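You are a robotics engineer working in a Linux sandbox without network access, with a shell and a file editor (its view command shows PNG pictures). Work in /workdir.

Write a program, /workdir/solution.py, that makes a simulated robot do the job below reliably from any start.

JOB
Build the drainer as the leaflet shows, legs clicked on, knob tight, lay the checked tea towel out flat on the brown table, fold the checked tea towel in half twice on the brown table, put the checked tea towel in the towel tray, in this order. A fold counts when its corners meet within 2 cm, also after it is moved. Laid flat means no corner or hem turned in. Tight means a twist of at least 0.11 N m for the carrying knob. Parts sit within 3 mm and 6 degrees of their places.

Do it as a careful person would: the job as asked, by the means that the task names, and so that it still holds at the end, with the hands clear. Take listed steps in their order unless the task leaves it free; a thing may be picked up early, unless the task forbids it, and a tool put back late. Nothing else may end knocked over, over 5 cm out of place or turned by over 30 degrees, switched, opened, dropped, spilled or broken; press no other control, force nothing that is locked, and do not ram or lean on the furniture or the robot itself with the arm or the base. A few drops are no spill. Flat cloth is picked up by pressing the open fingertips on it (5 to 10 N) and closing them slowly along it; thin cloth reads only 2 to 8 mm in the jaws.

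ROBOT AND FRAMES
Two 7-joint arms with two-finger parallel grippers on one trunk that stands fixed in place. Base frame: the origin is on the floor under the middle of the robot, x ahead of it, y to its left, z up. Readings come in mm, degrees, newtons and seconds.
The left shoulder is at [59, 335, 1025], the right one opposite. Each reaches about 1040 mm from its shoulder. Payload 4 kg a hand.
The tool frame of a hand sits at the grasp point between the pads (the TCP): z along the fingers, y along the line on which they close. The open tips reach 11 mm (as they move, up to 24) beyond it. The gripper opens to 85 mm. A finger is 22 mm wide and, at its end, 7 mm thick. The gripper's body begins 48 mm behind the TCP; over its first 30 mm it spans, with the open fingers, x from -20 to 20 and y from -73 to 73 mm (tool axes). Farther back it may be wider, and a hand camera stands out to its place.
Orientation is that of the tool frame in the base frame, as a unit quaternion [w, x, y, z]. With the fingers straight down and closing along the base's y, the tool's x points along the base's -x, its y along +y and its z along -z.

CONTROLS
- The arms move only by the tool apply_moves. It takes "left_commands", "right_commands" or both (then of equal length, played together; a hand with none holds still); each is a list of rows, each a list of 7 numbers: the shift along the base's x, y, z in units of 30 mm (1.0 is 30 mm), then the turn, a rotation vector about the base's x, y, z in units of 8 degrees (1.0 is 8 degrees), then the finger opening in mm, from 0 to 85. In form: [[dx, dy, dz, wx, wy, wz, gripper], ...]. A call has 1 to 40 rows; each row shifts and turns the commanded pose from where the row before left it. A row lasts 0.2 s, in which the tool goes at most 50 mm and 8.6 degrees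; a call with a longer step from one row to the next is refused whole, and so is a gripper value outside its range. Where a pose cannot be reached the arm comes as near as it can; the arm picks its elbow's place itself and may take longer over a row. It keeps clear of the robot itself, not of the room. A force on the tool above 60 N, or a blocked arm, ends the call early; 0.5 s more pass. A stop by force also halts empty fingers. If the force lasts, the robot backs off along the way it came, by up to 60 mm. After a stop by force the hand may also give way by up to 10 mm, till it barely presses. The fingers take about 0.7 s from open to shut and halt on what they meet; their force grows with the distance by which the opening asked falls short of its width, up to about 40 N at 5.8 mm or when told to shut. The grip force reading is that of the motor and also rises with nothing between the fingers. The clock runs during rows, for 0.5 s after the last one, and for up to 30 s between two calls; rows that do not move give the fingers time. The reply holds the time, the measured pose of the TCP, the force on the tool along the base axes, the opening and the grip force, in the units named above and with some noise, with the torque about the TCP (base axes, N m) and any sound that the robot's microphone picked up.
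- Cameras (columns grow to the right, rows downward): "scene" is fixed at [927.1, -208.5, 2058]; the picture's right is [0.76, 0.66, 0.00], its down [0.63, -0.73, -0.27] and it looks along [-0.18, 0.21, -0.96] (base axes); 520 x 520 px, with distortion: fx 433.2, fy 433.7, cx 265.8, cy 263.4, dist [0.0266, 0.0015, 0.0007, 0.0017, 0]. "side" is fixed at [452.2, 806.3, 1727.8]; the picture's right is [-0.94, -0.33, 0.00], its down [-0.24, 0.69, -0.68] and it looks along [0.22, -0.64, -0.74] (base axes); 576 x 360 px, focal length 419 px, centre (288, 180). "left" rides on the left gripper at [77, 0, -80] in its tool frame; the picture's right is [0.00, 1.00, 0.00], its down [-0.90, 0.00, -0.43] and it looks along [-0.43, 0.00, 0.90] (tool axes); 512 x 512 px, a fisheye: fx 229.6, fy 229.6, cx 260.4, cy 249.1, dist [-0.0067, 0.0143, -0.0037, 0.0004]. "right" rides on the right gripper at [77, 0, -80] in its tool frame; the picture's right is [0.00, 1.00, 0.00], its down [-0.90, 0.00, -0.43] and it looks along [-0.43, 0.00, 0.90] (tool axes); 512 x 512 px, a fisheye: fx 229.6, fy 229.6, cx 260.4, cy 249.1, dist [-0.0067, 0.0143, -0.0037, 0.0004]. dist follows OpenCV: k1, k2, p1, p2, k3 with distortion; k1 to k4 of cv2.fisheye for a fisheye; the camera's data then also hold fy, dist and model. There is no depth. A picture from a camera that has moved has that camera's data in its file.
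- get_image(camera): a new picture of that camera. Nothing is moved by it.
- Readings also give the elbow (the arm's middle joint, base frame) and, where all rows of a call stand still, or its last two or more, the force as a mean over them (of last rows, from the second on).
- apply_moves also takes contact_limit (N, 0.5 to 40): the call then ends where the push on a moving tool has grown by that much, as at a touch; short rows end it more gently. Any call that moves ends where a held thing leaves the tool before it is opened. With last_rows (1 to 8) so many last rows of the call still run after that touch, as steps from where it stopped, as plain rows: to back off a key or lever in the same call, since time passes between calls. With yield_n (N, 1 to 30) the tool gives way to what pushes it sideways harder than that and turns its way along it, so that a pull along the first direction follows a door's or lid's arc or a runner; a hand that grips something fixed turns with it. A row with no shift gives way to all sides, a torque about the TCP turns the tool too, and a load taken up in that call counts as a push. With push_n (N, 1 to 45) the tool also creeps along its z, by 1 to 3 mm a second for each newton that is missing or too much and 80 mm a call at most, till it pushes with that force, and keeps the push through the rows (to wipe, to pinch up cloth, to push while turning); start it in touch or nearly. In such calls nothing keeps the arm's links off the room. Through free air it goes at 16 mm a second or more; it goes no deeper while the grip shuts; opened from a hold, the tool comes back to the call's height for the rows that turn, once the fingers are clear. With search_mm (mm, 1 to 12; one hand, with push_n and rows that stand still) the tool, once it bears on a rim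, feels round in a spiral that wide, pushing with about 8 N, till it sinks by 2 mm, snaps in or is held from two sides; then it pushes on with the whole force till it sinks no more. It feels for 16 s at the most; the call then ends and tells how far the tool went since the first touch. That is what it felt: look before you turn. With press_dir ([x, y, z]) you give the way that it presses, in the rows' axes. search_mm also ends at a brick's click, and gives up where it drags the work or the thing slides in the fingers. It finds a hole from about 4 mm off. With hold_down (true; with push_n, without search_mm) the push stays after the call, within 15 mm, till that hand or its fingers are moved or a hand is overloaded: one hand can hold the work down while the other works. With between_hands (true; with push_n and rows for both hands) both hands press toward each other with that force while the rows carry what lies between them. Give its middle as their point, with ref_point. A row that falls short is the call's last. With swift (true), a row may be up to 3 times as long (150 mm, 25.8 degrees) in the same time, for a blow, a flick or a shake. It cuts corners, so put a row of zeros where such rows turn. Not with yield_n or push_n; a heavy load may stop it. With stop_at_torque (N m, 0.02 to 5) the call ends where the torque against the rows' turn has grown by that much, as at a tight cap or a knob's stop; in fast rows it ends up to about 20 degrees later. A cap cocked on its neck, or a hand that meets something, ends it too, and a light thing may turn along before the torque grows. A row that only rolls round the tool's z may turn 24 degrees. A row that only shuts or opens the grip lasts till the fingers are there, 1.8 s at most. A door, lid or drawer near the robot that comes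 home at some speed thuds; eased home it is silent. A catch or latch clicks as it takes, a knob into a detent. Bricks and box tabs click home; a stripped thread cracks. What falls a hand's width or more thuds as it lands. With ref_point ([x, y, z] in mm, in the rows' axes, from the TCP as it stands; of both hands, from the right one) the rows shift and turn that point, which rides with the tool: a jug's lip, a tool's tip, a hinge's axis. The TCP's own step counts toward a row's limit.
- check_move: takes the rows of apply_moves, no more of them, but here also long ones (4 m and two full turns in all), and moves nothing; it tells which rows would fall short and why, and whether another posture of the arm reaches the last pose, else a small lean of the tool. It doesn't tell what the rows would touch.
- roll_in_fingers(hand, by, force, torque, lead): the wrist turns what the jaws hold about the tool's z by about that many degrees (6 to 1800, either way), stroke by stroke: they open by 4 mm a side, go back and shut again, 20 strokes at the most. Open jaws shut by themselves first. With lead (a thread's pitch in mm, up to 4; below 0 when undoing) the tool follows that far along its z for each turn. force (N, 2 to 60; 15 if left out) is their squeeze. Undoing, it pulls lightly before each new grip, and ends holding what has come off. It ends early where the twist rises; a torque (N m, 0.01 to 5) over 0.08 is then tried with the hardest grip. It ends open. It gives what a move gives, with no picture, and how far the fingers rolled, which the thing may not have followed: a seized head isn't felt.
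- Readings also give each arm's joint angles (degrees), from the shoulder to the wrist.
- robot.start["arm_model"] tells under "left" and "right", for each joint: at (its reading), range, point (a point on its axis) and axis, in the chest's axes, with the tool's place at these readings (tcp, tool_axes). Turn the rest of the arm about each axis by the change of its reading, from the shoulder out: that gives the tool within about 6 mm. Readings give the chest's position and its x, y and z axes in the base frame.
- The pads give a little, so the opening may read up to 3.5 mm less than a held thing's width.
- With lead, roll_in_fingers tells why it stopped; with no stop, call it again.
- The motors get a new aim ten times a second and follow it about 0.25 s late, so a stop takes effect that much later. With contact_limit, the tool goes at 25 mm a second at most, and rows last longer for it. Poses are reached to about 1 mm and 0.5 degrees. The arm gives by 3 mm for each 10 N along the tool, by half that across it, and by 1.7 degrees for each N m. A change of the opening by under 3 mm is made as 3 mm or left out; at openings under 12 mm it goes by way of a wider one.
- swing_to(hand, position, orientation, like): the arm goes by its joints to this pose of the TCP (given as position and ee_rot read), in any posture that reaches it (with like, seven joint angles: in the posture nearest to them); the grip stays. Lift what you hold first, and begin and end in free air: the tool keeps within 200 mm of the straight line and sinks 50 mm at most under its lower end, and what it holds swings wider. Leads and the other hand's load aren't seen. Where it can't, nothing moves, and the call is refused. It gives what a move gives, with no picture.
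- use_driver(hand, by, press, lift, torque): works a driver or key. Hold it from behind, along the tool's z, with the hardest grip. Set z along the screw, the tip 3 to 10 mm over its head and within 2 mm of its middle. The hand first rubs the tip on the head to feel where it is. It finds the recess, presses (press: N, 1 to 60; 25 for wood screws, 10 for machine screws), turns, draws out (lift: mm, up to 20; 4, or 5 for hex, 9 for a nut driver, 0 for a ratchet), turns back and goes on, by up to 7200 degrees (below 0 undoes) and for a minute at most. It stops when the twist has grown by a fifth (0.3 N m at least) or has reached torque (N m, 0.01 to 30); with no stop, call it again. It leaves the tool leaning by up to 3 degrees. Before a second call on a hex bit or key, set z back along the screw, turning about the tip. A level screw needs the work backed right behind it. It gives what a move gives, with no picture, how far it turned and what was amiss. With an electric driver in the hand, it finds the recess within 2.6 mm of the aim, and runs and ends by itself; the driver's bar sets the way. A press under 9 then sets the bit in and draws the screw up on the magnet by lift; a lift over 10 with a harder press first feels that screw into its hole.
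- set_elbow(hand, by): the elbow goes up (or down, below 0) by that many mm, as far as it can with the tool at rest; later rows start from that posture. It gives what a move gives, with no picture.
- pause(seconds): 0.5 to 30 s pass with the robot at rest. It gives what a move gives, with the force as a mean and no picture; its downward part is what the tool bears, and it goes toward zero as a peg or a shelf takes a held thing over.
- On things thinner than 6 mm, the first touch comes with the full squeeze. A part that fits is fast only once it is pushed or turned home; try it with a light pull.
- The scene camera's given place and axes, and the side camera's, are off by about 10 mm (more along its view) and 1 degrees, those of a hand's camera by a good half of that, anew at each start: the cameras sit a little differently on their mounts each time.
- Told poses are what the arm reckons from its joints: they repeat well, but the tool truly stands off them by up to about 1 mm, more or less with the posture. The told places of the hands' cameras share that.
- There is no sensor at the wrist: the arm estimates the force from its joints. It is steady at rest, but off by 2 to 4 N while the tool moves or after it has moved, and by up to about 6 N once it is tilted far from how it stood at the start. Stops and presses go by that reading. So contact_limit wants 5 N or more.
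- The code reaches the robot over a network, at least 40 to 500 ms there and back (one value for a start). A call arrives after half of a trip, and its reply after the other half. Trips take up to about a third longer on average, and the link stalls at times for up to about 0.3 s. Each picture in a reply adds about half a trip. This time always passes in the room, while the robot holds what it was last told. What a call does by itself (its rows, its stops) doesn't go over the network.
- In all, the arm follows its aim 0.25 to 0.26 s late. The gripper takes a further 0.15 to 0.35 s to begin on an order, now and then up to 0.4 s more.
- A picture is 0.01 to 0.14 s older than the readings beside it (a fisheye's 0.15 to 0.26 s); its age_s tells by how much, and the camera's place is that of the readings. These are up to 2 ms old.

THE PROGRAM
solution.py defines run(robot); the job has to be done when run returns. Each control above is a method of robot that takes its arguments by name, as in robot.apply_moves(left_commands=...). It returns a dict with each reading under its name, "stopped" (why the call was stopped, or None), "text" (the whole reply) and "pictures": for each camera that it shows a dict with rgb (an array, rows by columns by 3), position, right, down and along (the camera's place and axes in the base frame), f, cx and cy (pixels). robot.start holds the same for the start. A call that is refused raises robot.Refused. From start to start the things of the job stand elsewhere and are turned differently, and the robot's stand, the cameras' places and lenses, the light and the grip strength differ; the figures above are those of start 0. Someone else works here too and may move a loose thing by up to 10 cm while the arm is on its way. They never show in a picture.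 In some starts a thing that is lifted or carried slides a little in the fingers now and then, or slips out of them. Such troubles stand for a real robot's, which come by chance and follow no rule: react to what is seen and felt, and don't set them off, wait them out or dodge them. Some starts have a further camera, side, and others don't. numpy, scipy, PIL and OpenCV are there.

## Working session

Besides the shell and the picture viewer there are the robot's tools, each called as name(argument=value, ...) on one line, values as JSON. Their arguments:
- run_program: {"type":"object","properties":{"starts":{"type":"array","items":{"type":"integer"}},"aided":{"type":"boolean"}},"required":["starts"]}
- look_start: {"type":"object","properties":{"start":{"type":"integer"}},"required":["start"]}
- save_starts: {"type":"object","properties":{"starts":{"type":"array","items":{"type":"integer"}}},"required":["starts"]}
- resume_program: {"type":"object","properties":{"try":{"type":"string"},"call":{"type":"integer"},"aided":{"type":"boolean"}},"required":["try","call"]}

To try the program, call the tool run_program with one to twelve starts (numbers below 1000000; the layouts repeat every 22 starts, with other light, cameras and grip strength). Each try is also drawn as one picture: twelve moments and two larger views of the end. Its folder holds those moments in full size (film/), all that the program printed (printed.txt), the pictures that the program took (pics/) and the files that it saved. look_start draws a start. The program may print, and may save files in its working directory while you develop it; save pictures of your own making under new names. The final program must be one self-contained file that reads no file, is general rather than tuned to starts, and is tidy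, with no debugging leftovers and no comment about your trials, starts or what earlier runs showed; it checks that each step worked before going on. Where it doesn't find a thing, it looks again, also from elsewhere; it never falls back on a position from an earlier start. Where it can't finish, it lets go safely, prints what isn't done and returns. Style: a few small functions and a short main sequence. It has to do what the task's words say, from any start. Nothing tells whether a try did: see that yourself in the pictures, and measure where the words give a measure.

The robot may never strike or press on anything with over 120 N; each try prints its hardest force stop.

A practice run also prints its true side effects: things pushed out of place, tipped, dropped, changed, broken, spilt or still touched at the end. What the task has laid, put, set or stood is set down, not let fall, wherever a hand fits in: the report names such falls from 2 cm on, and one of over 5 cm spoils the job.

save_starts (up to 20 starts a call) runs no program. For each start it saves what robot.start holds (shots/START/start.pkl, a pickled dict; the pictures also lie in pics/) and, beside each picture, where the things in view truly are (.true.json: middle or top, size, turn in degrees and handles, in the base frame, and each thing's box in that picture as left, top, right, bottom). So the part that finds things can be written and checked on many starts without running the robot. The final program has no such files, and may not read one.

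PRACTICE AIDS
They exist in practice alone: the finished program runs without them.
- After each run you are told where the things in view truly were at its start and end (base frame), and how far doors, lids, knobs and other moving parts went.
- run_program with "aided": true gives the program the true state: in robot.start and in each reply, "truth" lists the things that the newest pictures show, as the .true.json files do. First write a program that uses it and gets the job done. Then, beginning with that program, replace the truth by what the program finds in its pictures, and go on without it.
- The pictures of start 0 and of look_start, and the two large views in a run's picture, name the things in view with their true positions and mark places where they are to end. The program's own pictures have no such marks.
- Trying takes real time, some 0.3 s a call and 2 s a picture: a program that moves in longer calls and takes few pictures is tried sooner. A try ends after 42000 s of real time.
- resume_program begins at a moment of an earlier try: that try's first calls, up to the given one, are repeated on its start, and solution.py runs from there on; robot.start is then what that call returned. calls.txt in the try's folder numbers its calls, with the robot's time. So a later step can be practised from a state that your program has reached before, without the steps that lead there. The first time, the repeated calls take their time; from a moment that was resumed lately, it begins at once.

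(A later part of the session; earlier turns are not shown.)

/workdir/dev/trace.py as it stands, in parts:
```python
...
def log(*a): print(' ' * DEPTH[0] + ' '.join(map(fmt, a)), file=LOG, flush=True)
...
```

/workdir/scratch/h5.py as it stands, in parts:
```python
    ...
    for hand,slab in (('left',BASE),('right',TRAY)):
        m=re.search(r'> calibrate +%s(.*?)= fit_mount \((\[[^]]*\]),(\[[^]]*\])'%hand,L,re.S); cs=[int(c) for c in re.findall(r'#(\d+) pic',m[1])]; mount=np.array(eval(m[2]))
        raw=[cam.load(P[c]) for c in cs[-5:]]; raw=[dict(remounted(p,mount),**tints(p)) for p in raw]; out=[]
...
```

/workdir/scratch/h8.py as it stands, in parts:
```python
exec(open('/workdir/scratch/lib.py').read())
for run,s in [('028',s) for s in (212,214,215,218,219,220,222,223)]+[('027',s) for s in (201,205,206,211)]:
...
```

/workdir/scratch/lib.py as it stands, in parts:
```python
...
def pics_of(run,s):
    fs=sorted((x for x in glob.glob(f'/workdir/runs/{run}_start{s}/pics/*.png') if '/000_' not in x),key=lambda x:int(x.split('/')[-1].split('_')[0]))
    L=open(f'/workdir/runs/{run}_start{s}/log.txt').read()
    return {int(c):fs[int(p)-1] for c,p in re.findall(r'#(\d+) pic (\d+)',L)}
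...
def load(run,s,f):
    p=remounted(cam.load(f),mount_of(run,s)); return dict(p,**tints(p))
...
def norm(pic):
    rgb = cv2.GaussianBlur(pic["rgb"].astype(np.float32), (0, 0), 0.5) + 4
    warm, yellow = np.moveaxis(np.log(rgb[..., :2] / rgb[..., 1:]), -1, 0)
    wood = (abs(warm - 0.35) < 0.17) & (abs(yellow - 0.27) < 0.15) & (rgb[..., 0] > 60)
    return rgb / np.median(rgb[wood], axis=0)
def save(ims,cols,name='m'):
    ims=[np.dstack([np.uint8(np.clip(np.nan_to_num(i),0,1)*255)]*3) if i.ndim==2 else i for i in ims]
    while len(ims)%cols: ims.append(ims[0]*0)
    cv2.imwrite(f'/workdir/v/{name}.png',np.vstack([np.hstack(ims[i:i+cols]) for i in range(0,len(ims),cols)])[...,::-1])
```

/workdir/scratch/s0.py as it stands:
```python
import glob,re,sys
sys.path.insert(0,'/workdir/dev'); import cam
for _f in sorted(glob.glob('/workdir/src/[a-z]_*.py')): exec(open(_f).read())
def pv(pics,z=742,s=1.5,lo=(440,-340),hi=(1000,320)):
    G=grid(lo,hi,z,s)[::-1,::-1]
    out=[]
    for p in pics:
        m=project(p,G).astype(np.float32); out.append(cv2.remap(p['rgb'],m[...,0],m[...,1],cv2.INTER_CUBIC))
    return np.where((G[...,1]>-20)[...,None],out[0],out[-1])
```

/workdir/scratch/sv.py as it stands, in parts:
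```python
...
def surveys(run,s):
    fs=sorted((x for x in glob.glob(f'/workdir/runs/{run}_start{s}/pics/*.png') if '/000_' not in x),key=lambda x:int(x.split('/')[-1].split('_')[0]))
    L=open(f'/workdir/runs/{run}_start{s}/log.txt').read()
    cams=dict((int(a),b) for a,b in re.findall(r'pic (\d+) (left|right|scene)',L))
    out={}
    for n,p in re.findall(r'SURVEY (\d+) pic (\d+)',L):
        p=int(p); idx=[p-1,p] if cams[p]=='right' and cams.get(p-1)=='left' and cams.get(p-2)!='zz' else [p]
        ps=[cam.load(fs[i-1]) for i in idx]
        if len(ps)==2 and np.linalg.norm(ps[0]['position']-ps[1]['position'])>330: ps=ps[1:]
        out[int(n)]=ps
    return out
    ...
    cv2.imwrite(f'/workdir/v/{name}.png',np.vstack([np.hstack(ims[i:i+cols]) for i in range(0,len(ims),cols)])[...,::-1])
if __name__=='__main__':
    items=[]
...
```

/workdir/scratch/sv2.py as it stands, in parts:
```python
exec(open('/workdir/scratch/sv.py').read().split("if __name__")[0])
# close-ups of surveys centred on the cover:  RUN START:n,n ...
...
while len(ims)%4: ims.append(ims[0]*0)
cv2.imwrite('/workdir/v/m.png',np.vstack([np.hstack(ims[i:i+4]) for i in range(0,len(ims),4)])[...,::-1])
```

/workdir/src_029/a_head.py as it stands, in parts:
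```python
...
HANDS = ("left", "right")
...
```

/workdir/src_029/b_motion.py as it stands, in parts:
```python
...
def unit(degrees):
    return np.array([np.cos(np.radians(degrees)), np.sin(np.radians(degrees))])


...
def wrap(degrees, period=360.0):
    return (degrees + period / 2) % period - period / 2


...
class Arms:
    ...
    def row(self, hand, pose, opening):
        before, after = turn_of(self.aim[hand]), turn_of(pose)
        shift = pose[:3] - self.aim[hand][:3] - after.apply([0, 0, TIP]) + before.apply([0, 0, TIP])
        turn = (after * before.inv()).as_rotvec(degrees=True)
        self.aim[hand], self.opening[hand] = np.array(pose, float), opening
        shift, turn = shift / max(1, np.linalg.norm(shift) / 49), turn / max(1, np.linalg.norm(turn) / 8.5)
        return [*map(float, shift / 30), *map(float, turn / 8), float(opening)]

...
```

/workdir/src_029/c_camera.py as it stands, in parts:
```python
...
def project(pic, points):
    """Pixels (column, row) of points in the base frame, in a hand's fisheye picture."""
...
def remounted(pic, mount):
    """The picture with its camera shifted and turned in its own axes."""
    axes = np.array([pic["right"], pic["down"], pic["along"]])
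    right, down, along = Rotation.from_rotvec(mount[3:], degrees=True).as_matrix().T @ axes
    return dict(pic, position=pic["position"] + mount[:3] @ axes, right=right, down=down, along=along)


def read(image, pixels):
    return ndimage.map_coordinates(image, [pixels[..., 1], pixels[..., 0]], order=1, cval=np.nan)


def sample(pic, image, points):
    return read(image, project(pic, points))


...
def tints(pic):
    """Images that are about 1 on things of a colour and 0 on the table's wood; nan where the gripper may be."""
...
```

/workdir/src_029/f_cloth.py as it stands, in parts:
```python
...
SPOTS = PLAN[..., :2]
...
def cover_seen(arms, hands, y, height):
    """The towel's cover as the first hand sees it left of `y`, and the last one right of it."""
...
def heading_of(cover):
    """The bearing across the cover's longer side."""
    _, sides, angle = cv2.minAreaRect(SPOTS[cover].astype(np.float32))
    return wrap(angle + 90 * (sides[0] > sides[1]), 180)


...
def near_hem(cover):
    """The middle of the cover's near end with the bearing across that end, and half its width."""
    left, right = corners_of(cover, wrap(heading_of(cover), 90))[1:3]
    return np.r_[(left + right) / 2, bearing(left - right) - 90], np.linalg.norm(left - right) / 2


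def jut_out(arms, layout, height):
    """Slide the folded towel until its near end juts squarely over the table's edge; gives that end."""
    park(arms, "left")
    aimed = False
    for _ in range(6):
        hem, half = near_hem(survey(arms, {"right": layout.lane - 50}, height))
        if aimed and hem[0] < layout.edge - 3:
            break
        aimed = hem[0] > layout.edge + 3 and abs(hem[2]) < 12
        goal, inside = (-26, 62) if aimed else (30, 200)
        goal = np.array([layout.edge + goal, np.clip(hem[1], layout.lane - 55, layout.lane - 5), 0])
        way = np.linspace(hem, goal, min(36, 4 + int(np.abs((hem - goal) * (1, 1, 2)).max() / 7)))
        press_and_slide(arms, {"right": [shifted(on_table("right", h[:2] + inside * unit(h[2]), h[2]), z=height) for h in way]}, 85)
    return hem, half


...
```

```bash
cd /workdir && cat > scratch/miss.py <<'P'
import re,glob,numpy as np
tot=miss=0
for r in sorted(glob.glob('runs/029_*')+glob.glob('runs/025_*')):
    calls=[]; cur=None; moved=[]
    for l in open(r+'/log.txt'):
        l=l.strip()
        if m:=re.match(r'> find_part +(\w+)',l): cur=dict(kind=m[1],seen=[],views=0)
        elif cur is not None and l.startswith('= standing'): cur['views']+=1; cur['seen']+=[(k,np.array(eval(p))) for k,p in re.findall(r'\((\w+),(\[[^]]*\])\)',l)]
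        elif cur is not None and (m:=re.match(r'< find_part \((\[[^]]*\])',l)): cur['place']=np.array(eval(m[1]))[:2]; cur['new']=bool(moved); moved=[]; calls.append(cur); cur=None
        elif l.startswith(('> set_aside','> recover')): moved.append(1)
    for i,c in enumerate(calls):
        for d in calls[i+1:]:
            if d['new'] or np.linalg.norm(d['place']-c['place'])<10 or d['place'][1]<c['place'][1]-70: continue
            tot+=1
            if not any(np.linalg.norm(p-d['place'])<10 for k,p in c['seen']):
                miss+=1; before=any(np.linalg.norm(p-d['place'])<10 for e in calls[:i] for k,p in e['seen'])
                print(r[5:],i,c['kind'],c['place'],'missed',d['kind'],d['place'],'seen before' if before else '')
    ghosts=[(k,np.int32(p).tolist()) for c in calls for k,p in c['seen'] if not any(np.linalg.norm(p-d['place'])<10 for d in calls)]
    print(r[5:],'ghosts',len(ghosts),ghosts[:4])
print(tot,miss)
P
python3 scratch/miss.py | cut -c1-170; grep -B3 -A1 "left the tool" runs/029_start100[156]/log.txt | grep -v "push_n\|contact_limit" | grep " w " | sed -E 's/^runs.029_start//; s/ q\[.*\] e-?[0-9]+//; s/\(left joints.*//' | cut -c1-150 | head -30
```

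```text
025_start200 ghosts 39 [('leg', [684, 331]), ('leg', [691, 336]), ('leg', [685, 332]), ('leg', [548, 321])]
025_start201 6 knob [558.1   5.6] missed cup [699.1 -41. ] seen before
025_start201 ghosts 33 [('leg', [687, 429]), ('leg', [687, 309]), ('leg', [687, 428]), ('leg', [690, 311])]
025_start202 5 knob [595.5  55.2] missed cup [761.6 249.6] seen before
025_start202 ghosts 24 [('leg', [669, 420]), ('leg', [666, 420]), ('leg', [669, 423]), ('leg', [668, 275])]
025_start203 ghosts 15 [('leg', [666, 316]), ('leg', [672, 320]), ('leg', [665, 317]), ('leg', [535, 323])]
025_start204 2 leg [616.6 141.7] missed leg [624.4 290.7] seen before
025_start204 ghosts 28 [('leg', [694, 365]), ('leg', [696, 369]), ('leg', [695, 365]), ('leg', [686, 501])]
025_start205 5 ring [533.7 -43.8] missed ring [ 526.8 -113.8] 
025_start205 ghosts 33 [('leg', [667, 437]), ('leg', [668, 437]), ('leg', [671, 294]), ('leg', [679, 304])]
025_start206 ghosts 63 [('leg', [684, 431]), ('leg', [683, 438]), ('leg', [677, 296]), ('leg', [685, 433])]
025_start207 ghosts 32 [('leg', [691, 417]), ('leg', [693, 416]), ('leg', [690, 416]), ('leg', [680, 274])]
025_start208 ghosts 51 [('leg', [674, 440]), ('leg', [677, 447]), ('leg', [691, 319]), ('leg', [674, 440])]
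025_start209 ghosts 44 [('cup', [719, 168]), ('cup', [626, 127]), ('cup', [727, 83]), ('knob', [557, 25])]
025_start210 ghosts 99 [('cup', [658, 211]), ('cup', [720, 101]), ('cup', [625, 49]), ('knob', [552, 18])]
025_start211 5 ring [ 627.8 -176.5] missed ring [ 621.5 -191.5] 
025_start211 ghosts 88 [('cup', [664, 213]), ('cup', [706, 62]), ('cup', [641, 132]), ('cup', [664, 213])]
029_start1000 ghosts 23 [('leg', [560, -265]), ('leg', [588, -261]), ('leg', [555, 346]), ('knob', [668, 349])]
029_start1001 4 ring [562.7 -61.1] missed cup [630.6  31.1] 
029_start1001 5 knob [558.5  27.8] missed cup [630.6  31.1] 
029_start1001 ghosts 35 [('leg', [564, 355]), ('leg', [592, 360]), ('leg', [552, -271]), ('leg', [564, 355])]
029_start1002 ghosts 17 [('knob', [671, 327]), ('leg', [675, 345]), ('knob', [671, 327]), ('leg', [676, 342])]
029_start1003 ghosts 32 [('leg', [630, -265]), ('leg', [600, -262]), ('leg', [609, -259]), ('leg', [625, -264])]
029_start1004 ghosts 17 [('leg', [562, -264]), ('knob', [662, 344]), ('knob', [662, 345]), ('knob', [688, 272])]
029_start1005 ghosts 26 [('leg', [559, -268]), ('leg', [590, -259]), ('leg', [596, -268]), ('leg', [563, -269])]
029_start1006 ghosts 35 [('cup', [624, 179]), ('cup', [623, 35]), ('cup', [707, 163]), ('knob', [557, 14])]
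029_start1007 ghosts 9 [('leg', [628, 334]), ('leg', [668, 322]), ('leg', [611, 277]), ('knob', [563, 335])]
029_start1008 ghosts 14 [('leg', [632, -268]), ('leg', [668, 342]), ('knob', [662, 242]), ('leg', [607, 288])]
029_start1009 0 leg [592.7 233.5] missed cup [611.6 213.2] 
029_start1009 1 leg [529.9 198.4] missed cup [611.6 213.2] 
029_start1009 2 leg [565.2 167.5] missed cup [611.6 213.2] 
029_start1009 ghosts 30 [('cup', [636, 124]), ('cup', [635, 122]), ('cup', [636, 123]), ('cup', [634, 123])]
029_start1010 ghosts 13 [('cup', [662, 120]), ('cup', [662, 121]), ('cup', [662, 120]), ('cup', [661, 122])]
029_start1011 ghosts 8 [('leg', [629, -60]), ('leg', [662, 424]), ('leg', [672, 350]), ('leg', [625, 337])]
438 10
1001/log.txt-  #310 641s l [630.4,31.1,951.6] w 50.7/37 F [0.4,0.3,-2.4]   
1001/log.txt:  #311 644s l [632.5,260.4,964.6] w 24.3/2 F [0.5,-1.2,-0.2]  stopped in row 8 (left hand): the held thing left the tool; the commanded p
1001/log.txt- #312 645s l [632.5,260.4,964.8] w 67.5/0 F [0.9,-0.8,-0.2]   
1001/log.txt-   #394 768s l [655.3,65.2,776.4] w 51.6/38 F [0.3,1.3,-1.3]   
1001/log.txt:   #395 769s l [655.3,64.8,886.5] w 17.1/2 F [1.6,0.6,0.4]  stopped in row 4 (left hand): the held thing left the tool; the commanded pos
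1001/log.txt-   #396 771s l [655.3,64.7,886.6] w 68.1/0 F [1.6,0.8,0.5]   
1001/log.txt-   #534 979s l [782.6,109.6,790.5] w 31.5/0 F [0.1,-0.2,0.6]   
1001/log.txt:   #537 985s l [781.9,109.1,779.0] w 0.0/31 F [-0.6,-0.9,-0.2]  stopped in row 2 (left hand): the held thing left the tool; the commanded
1001/log.txt-   #538 986s l [783.0,109.1,767.7] w 0.0/30 F [1.4,-1.1,4.0]   
1001/log.txt:   #575 1071s l [791.0,222.3,776.9] w 2.1/38 F [-0.5,-0.9,0.0]  stopped in row 2 (right hand): the held thing left the tool; the commande
1001/log.txt:   #575 1071s r [772.7,-232.9,780.3] w 0.0/30 F [0.6,0.1,0.9]  stopped in row 2 (right hand): the held thing left the tool; the commanded
1001/log.txt-   #576 1072s r [773.6,-232.7,767.3] w 0.0/30 F [-1.5,-0.1,4.3]   (right joints allow a turn about the tool's z of: [190.0, -210.0])
1001/log.txt:   #602 1129s l [523.5,203.6,781.1] w 0.0/27 F [1.5,-0.4,0.1]  stopped in row 2 (left hand): the held thing left the tool; the commanded 
1001/log.txt:   #602 1129s r [534.7,-242.3,781.7] w 2.4/38 F [0.2,1.9,1.0]  stopped in row 2 (left hand): the held thing left the tool; the commanded 
1001/log.txt-   #603 1130s l [523.4,203.9,766.9] w 0.0/27 F [0.8,-0.4,1.6]   
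1005/log.txt-  #316 701s l [673.8,32.2,841.4] w 68.8/0 F [1.3,0.9,1.2]   
1005/log.txt-  #317 703s l [673.7,32.2,842.0] w 51.6/40 F [1.3,1.2,1.3]   
1005/log.txt:  #318 704s l [673.8,32.5,950.6] w 24.8/2 F [1.0,0.9,1.2]  stopped in row 4 (left hand): the held thing left the tool; the commanded pose
1005/log.txt- #319 706s l [673.9,32.3,951.1] w 68.4/0 F [1.3,0.6,1.3]   
1005/log.txt-  #388 805s l [630.3,30.7,952.5] w 51.6/39 F [0.8,0.8,0.7]   
1005/log.txt:  #389 807s l [656.4,216.9,963.9] w 14.0/2 F [1.0,0.1,1.9]  stopped in row 6 (left hand): the held thing left the tool; the commanded pos
1005/log.txt- #390 809s l [656.3,217.4,963.9] w 68.0/0 F [0.0,2.0,1.2]   
1005/log.txt-   #422 855s l [772.4,261.1,964.1] w 52.0/40 F [1.4,0.4,0.6]   
1005/log.txt:    #423 858s l [649.6,64.1,965.5] w 31.6/2 F [0.6,0.7,1.7]  stopped in row 6 (left hand): the held thing left the tool; the commanded po
1005/log.txt-   #424 860s l [649.7,64.2,965.2] w 68.8/0 F [0.3,0.9,2.2]   
1006/log.txt-   #115 188s l [532.4,73.2,800.1] w 32.6/0 F [0.1,0.8,2.9]   
1006/log.txt-   #116 189s l [532.6,73.4,800.3] w 15.9/41 F [-0.1,0.7,2.7]   
1006/log.txt:   #117 191s l [532.5,73.9,909.8] w 0.0/29 F [-0.8,0.1,2.0]  stopped in row 4 (left hand): the held thing left the tool; the commanded po
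1006/log.txt-  #118 192s l [532.5,73.8,909.8] w 31.8/0 F [-1.0,0.2,2.0]   
```

```bash
cd /workdir && cat > scratch/ph.py <<'P'
exec(open('/workdir/scratch/sv.py').read().split("if __name__")[0])
def mounts(run,s):
    return [np.array(eval(m)) for m in re.findall(r'fit_mount \((\[[^]]*\])',open(f'/workdir/runs/{run}_start{s}/log.txt').read())]
def rpic(run,s,p):
    p=remounted(p,mounts(run,s)[-1]); return dict(p,**tints(p))
def rect(p,hem,z,back=40,ahead=290,half=115,g=1.):
    a,b=np.meshgrid(np.arange(ahead,-back,-g),np.arange(half,-half,-g),indexing='ij')
    P=np.dstack([hem[:2]+a[...,None]*unit(hem[2])+b[...,None]*unit(hem[2]+90),0*a+z]); m=project(p,P).astype(np.float32)
    return cv2.remap(p['rgb'],m[...,0],m[...,1],cv2.INTER_CUBIC),sample(p,p['white'],P),a[:,0],b[0]
if __name__=='__main__':
  rows=[]
  for run,s in [('029',s) for s in (1000,1001,1002,1003,1007,1008,1009,1010,1011)]:
    S=surveys(run,s); N=max(S); row=[]; L=open(f'/workdir/runs/{run}_start{s}/log.txt').read()
    edge=float(re.search(r'L\(([\d.]+)',L)[1])
    for n,z in ((N-4,744),(N-3,748),(N-1,748),(N,752)):
        c=np.load(f'/workdir/runs/{run}_start{s}/cover{n:02d}.npz')['c']; hem,half=near_hem(c); p=rpic(run,s,S[n][-1])
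        im,W,a,b=rect(p,np.r_[hem[:2],hem[2]*(n in(N-3,N))],z,15,100,105,.6)
        im=im.copy(); cv2.putText(im,f'{s}:{n} {hem[0]-edge:.0f} {hem[2]:.1f}',(2,12),0,.45,(0,0,0),2); row.append(im)
    rows.append(np.hstack(row))
  cv2.imwrite('/workdir/v/m.png',np.vstack(rows)[...,::-1])
P
python3 scratch/ph.py
```

```text
(no output)
```

View /workdir/v/m.png

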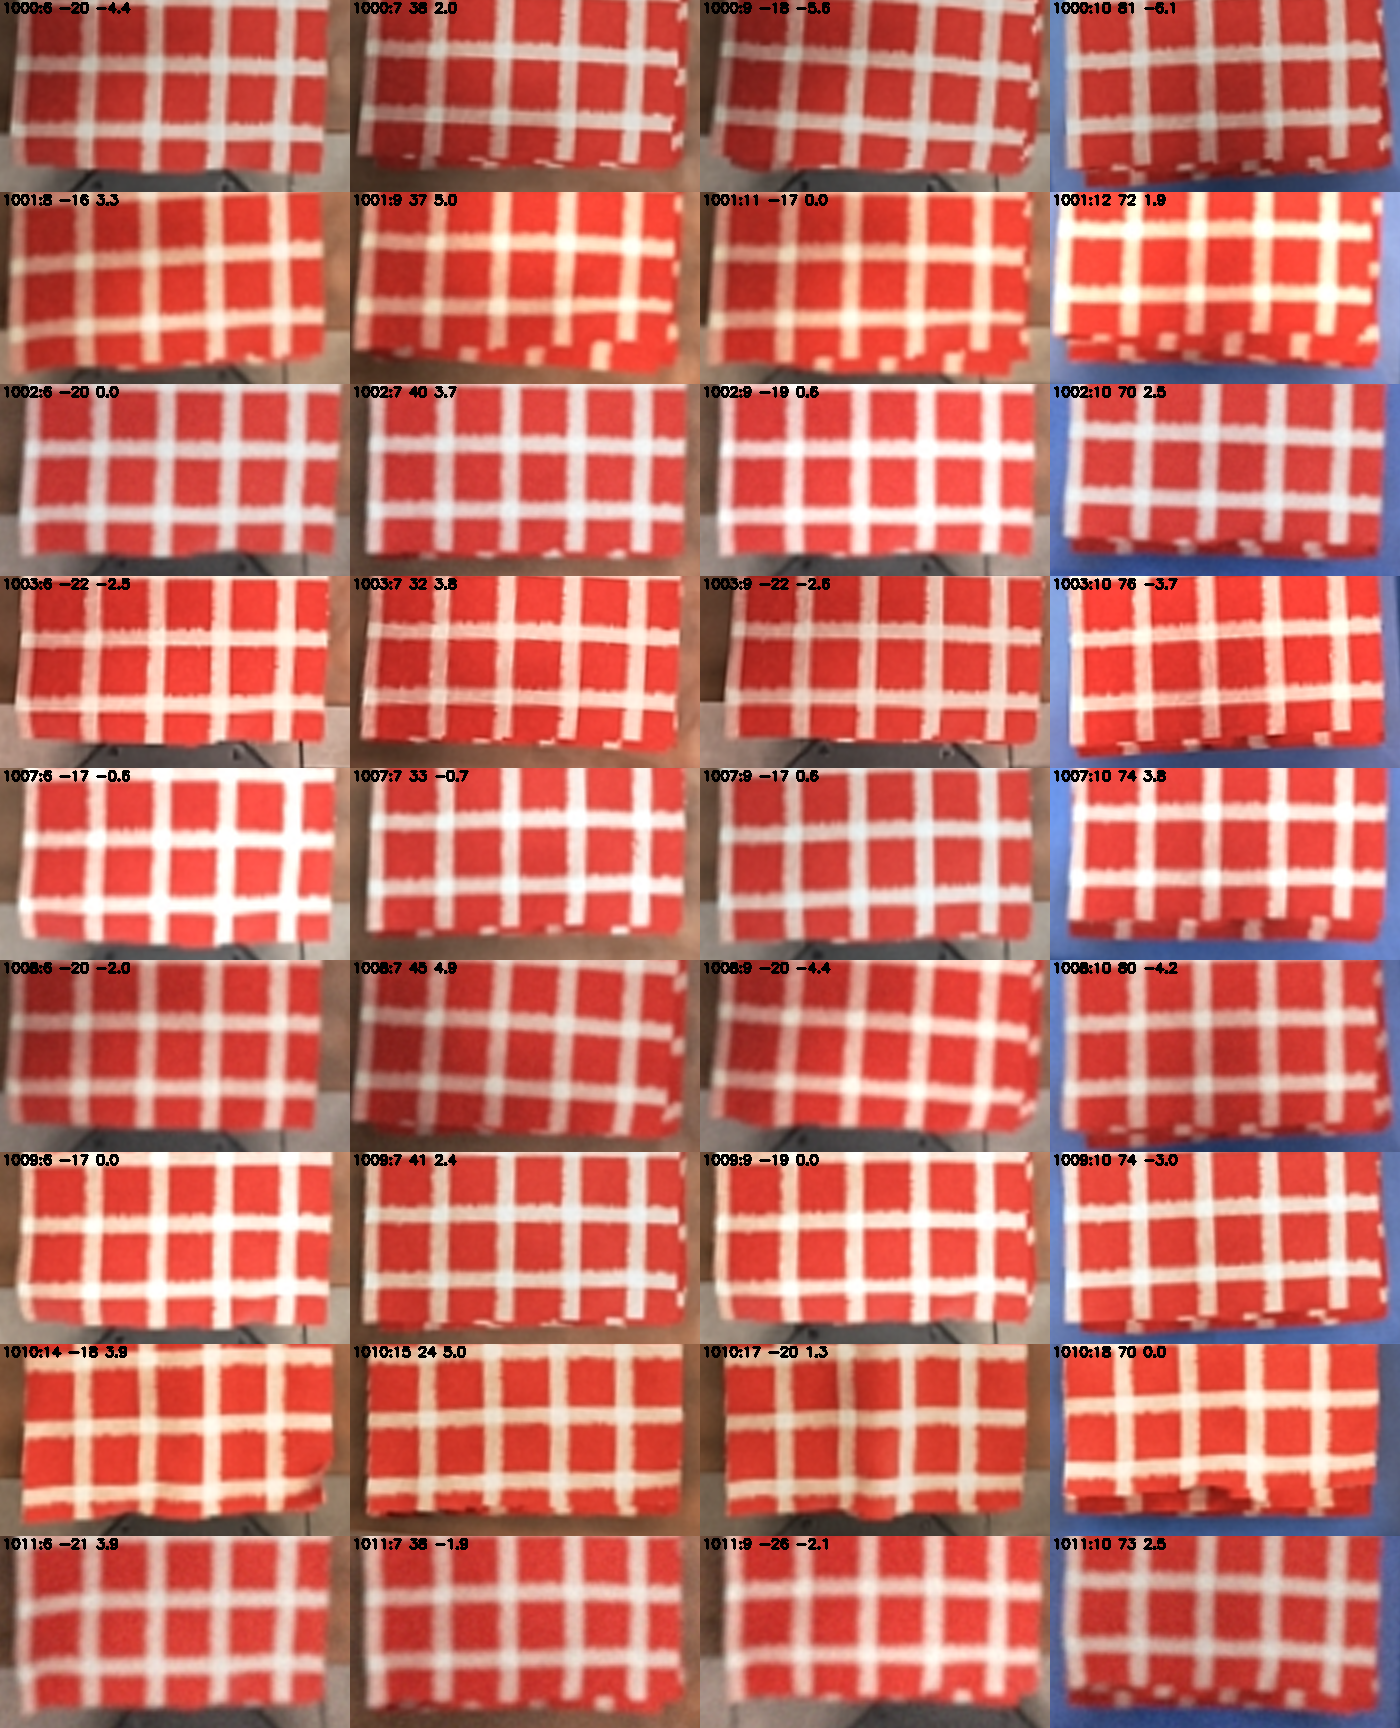

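```bash
cd /workdir && cat > scratch/nh.py <<'P'
exec(open('/workdir/scratch/ph.py').read().split("if __name__")[0])
exec(open('/workdir/scratch/lib.py').read().split('\n',1)[1])
def near2(cover):
    heading = wrap(heading_of(cover), 90)
    ahead, aside = (SPOTS[cover] @ unit(heading + turn) for turn in (0, 90))
    for _ in range(2):
        band = np.abs(ahead - ahead.min() - 40) < 20
        middle, half = aside[band].mean(), band.sum() / 20
        offsets = np.linspace(-0.8, 0.8, 17) * half
        slope, end = np.polyfit(offsets, [ahead[np.abs(aside - middle - o) < 3].min() for o in offsets], 1)
    return np.r_[end * unit(heading) + middle * unit(heading + 90), heading - np.degrees(slope)], half
def lines(p,hem,z):
    im,W,a,b=rect(p,hem,z,15,125,105,1.); out=[]
    for sel in ((b>40)&(b<80),(b<-40)&(b>-80)):
        prof=np.nanpercentile(np.clip(W[:,sel],0,1),35,axis=1); m=(a>5)&(a<115)
        out.append((np.angle(np.sum((prof[m]-prof[m].mean())*np.exp(2j*np.pi*a[m]/40)))/2/np.pi*40-5)%40+5)
    return np.array(out)
ims=[]
for run,s in [('029',s) for s in (1000,1001,1002,1003,1007,1008,1009,1010,1011)]+[('028',s) for s in (212,214,218,219,220,222)]:
    S=surveys(run,s); L=open(f'/workdir/runs/{run}_start{s}/log.txt').read(); edge=float(re.search(r'L\(([\d.]+)',L)[1])
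    i=L.index('> fold_across'); N=int(re.search(r'SURVEY (\d+)',L[i:])[1]); j=L.index('< take_end',i); N=int(re.findall(r'SURVEY (\d+)',L[:j])[-1])
    C=lambda n:np.load(f'/workdir/runs/{run}_start{s}/cover{n:02d}.npz')['c']
    h1,w1=near_hem(C(N)); h2,w2=near2(C(N)); h0=near2(C(N-1))[0]; l0=lines(rpic(run,s,S[N-1][-1]),h0,744)
    k=L.index('= near_hem',j); calls=[int(c) for c in re.findall(r'#(\d+) pic \d+ (?:left|right)',L[j:k])][-2:]; PP=pics_of(run,s); M=mounts(run,s)
    ps=[remounted(cam.load(PP[c]),m) for c,m in zip(calls,M[::-1])]; ps=[dict(p,**tints(p)) for p in ps]
    class A:
        it=iter(ps)
        picture=lambda self,h:next(A.it)
    c=cover_seen(A(),HANDS,h1[1],3)&(SPOTS[...,0]<edge+124); g1,_=near_hem(c); g2,gw=near2(c)
    f2,fw=near2(C(N+1)); l1=lines(rpic(run,s,S[N+1][-1]),f2,748)
    r=lambda x:np.round(x,1)
    print(s,'jut old',r(h1-[edge,0,0]),int(w1),'new',r(h2-[edge,0,0]),int(w2),'| low old',r(g1),'new',r(g2),'| packet',r(f2),'line',r(l0),'short',r(l1-l0.mean()))
    im=pv(ps,s=1,lo=(490,h1[1]-130),hi=(680,h1[1]+130)).copy(); ims.append(cv2.resize(im,(260,190)))
save(ims,5)
P
python3 scratch/nh.py | sed -E 's/ +/ /g; s/\[ /[/g'
```

```text
Traceback (most recent call last):
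  File "/workdir/scratch/nh.py", line 1, in <module>
    exec(open('/workdir/scratch/ph.py').read().split("if __name__")[0])
    ~~~~^^^^^^^^^^^^^^^^^^^^^^^^^^^^^^^^^^^^^^^^^^^^^^^^^^^^^^^^^^^^^^^
  File "<string>", line 1
    exec(open('/workdir/scratch/sv.py').read().split("
                                                     ^
SyntaxError: unterminated string literal (detected at line 1)
```

```bash
cd /workdir && ls src dev && wc -l src/* && cat mk.sh
```

```text
dev:
base0.py
cam.py
clear.py
cloth0.py
ctrace.py
dbg.py
dtrace.py
exp1.py
exp10.py
exp11.py
exp12.py
exp13.py
exp2.py
exp3.py
exp4.py
exp5.py
exp6.py
exp7.py
exp8.py
exp9.py
fake.py
kin.py
mont.py
trace.py

src:
a_head.py
b_motion.py
c_camera.py
d_sight.py
e_parts.py
f_cloth.py
z_main.py
   34 src/a_head.py
  165 src/b_motion.py
   53 src/c_camera.py
  243 src/d_sight.py
  578 src/e_parts.py
  488 src/f_cloth.py
   29 src/z_main.py
 1590 total
cd /workdir; cat src/[a-z]_*.py "$@" > solution.py; python3 -m py_compile solution.py && wc -l solution.py
```

```bash
cd /workdir && for f in src/a_*.py src/b_*.py; do echo "#### $f"; cat $f; done
```

```text
#### src/a_head.py
from collections import namedtuple
from contextlib import suppress
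from itertools import product

import cv2
import numpy as np
from scipy import ndimage, optimize
from scipy.spatial.transform import Rotation

HANDS = ("left", "right")
SIDE = {"left": 1, "right": -1}
SHOULDER = {hand: np.array([59.0, 335.0 * SIDE[hand], 1025.0]) for hand in HANDS}
FINGERS_DOWN = Rotation.from_quat([0, 1, 0, 0])
DOWN = [0, 0, -1]
TIP = 24.0            # from the TCP to the shut fingertips
HAND_LENGTH = 333.5   # from the wrist to the shut fingertips
REACH = 710.0         # from the shoulder to the wrist
WRIST_DOWN = [15, 22, 20, 90, -10, 68, 0]   # joint angles of two postures with the elbow up
WRIST_BACK = [-5, 25, 0, 112, 100, -60, 5]
TABLE = 740.0
OVER_CUPS = TABLE + 110
OVER_KNOB = TABLE + 175


class Unfinished(Exception):
    """A step cannot be done."""


class Missing(Unfinished):
    """A part is not to be found, neither standing nor fallen."""


class Lost(Exception):
    """A part is not where it should be: it has left the fingers, or none is standing."""
#### src/b_motion.py


# ---------------------------------------------------------------- motion
# A pose holds the place of the shut fingertips, the hand's yaw, and its lean:
# a level vector that points where the fingers point, as long as the angle.

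def unit(degrees):
    return np.array([np.cos(np.radians(degrees)), np.sin(np.radians(degrees))])


def bearing(v):
    return np.degrees(np.arctan2(v[1], v[0]))


def wrap(degrees, period=360.0):
    return (degrees + period / 2) % period - period / 2


def leaning(lean):
    return Rotation.from_rotvec([lean[1], -lean[0], 0], degrees=True)


def turn_of(pose):
    return leaning(pose[4:6]) * Rotation.from_euler("z", pose[3], degrees=True) * FINGERS_DOWN


def posed(tip, turn, rough_yaw):
    """The pose with this turn; its yaw is the one within half a turn of `rough_yaw`."""
    along = turn.apply([0, 0, 1])
    lean = unit(bearing(along)) * np.degrees(np.arccos(np.clip(-along[2], -1, 1)))
    yaw = bearing((leaning(lean).inv() * turn).apply([-1, 0, 0]))
    return np.array([*tip, rough_yaw + wrap(yaw - rough_yaw), *lean])


def tip_loss(width):
    """How much shorter the fingers are at this opening."""
    return np.interp(width, [16, 34, 52, 85], [0, 1, 3.7, 13])


def shifted(pose, x=0.0, y=0.0, z=0.0):
    return pose + np.array([x, y, z, 0, 0, 0])


def raised(pose, z):
    return shifted(pose, z=max(0.0, z - pose[2]))


def wrist_of(pose):
    return pose[:3] - turn_of(pose).apply([0, 0, HAND_LENGTH])


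def reach_needed(hand, pose):
    return np.linalg.norm(wrist_of(pose) - SHOULDER[hand])


def in_reach(hand, pose, towards=None):
    """The pose, leaning on `towards` (or away from the shoulder) as far as it takes to reach it."""
    way = np.r_[0, 0, 0, 0, unit(bearing(pose[:2] - SHOULDER[hand][:2]) if towards is None else towards)]
    while reach_needed(hand, pose) > REACH and np.linalg.norm(pose[4:]) < 80:
        pose = pose + way
    return pose


def pose_of(hand, xy, z, heading=0.0, lean=(0.0, 0.0), towards=None):
    """A pose in reach with the hand's camera on the side of `heading`."""
    return in_reach(hand, np.array([xy[0], xy[1], z, heading + 180 * SIDE[hand], *lean], float), towards)


class Arms:
    """Plays paths of poses on the two arms and keeps the newest readings."""

    def __init__(self, robot):
        self.robot = robot
        self.carried = None   # the width of the part in the left hand
        self.opening = {h: float(np.clip(robot.start[h + "_width"], 0, 85)) for h in HANDS}
        self.aim = {h: np.zeros(6) for h in HANDS}
        self.mount = {h: np.zeros(6) for h in HANDS}
        self.take_afresh(robot.start)

    def pose(self, hand):
        w, x, y, z = self.reply[hand + "_ee_rot"]
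        turn = Rotation.from_quat([x, y, z, w])
        return posed(self.reply[hand + "_position"] + turn.apply([0, 0, TIP]), turn, self.aim[hand][3])

    def width(self, hand):
        return self.reply[hand + "_width"]

    def heard(self, sound):
        return any(line.startswith("heard") and sound in line for line in self.reply["text"].splitlines())

    def take(self, reply, exact=False):
        """Note a reply. After a plain move the aim is only nudged towards the noisy reading."""
        self.reply = reply
        for hand in HANDS:
            error = self.pose(hand) - self.aim[hand]
            self.aim[hand] += error * (0.3 if exact and np.abs(error).max() < 2.5 else 1.0)

    def take_afresh(self, reply):
        """Note a reply after any turn of the hands, both pointing down; the joints tell which way round they are wound."""
        for hand in HANDS:
            forearm = np.array(reply[hand + "_position"][:2]) - reply[hand + "_elbow"][:2]
            self.aim[hand][3] = bearing(forearm) + SIDE[hand] * (180 - reply[hand + "_joint angles"][6])
        self.take(reply)

    def row(self, hand, pose, opening):
        before, after = turn_of(self.aim[hand]), turn_of(pose)
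        shift = pose[:3] - self.aim[hand][:3] - after.apply([0, 0, TIP]) + before.apply([0, 0, TIP])
        turn = (after * before.inv()).as_rotvec(degrees=True)
        self.aim[hand], self.opening[hand] = np.array(pose, float), opening
        shift, turn = shift / max(1, np.linalg.norm(shift) / 49), turn / max(1, np.linalg.norm(turn) / 8.5)
        return [*map(float, shift / 30), *map(float, turn / 8), float(opening)]

    def play(self, tracks, **options):
        """Play one pose and opening per row for each hand; False if that was cut short."""
        for first in range(0, len(next(iter(tracks.values()))), 40):
            yaws = {hand: self.aim[hand][3] for hand in tracks}
            commands = {hand + "_commands": [self.row(hand, *step) for step in track[first:first + 40]]
                        for hand, track in tracks.items()}
            reply = self.robot.apply_moves(**commands, **options)
            for hand in tracks if reply["stopped"] else ():
                self.aim[hand][3] = (self.aim[hand][3] + yaws[hand]) / 2
            self.take(reply, exact=not reply["stopped"] and "push_n" not in options)
            if self.carried and abs(self.width("left") - self.carried) > 4:
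                self.carried = None
                raise Lost
            if reply["stopped"] or "out of reach" in reply["text"]:
                return False
        return True

    def move(self, paths, opening=None, step=45.0, turn=8.0, **options):
        """Move each hand in `paths` through its poses, the hands keeping pace with each other."""
        paths = {h: [self.aim[h], *np.atleast_2d(p)] for h, p in paths.items()}
        tracks = {h: [] for h in paths}
        for k in range(1, len(next(iter(paths.values())))):
            spans = [p[k] - p[k - 1] for p in paths.values()]
            rows = max(max(np.linalg.norm(s[:3]) / step, np.linalg.norm(s[3:]) / turn) for s in spans)
            shares = np.linspace(0, 1, max(1, int(np.ceil(rows))) + 1)[1:]
            for (hand, path), span in zip(paths.items(), spans):
                width = self.opening[hand] if opening is None else opening
                tracks[hand] += [(path[k - 1] + s * span, width) for s in shares]
        return self.play(tracks, **options)

    def swing(self, hand, pose, posture):
        """Go to a pose in free air: by the joints, to the posture nearest to the given one, or else straight."""
        turn = turn_of(pose)
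        try:
            reply = self.robot.swing_to(hand=hand, position=(pose[:3] - turn.apply([0, 0, TIP])).tolist(),
                                        orientation=np.roll(turn.as_quat(), 1).tolist(), like=posture)
        except self.robot.Refused:
            self.move({hand: pose})
        else:
            self.aim[hand] = pose.copy()
            self.take(reply)

    def lift_elbow(self, hand):
        self.take(self.robot.set_elbow(hand=hand, by=300), exact=True)

    def fingers(self, hands, openings, **options):
        """Stand still while the fingers go through these openings, one per row."""
        return self.play({h: [(self.aim[h].copy(), w) for w in openings] for h in hands}, **options)

    def picture(self, hand):
        self.robot.pause(seconds=0.5)
        pic = remounted(self.robot.get_image(camera=hand)["pictures"][hand], self.mount[hand])
        return dict(pic, **tints(pic))
```

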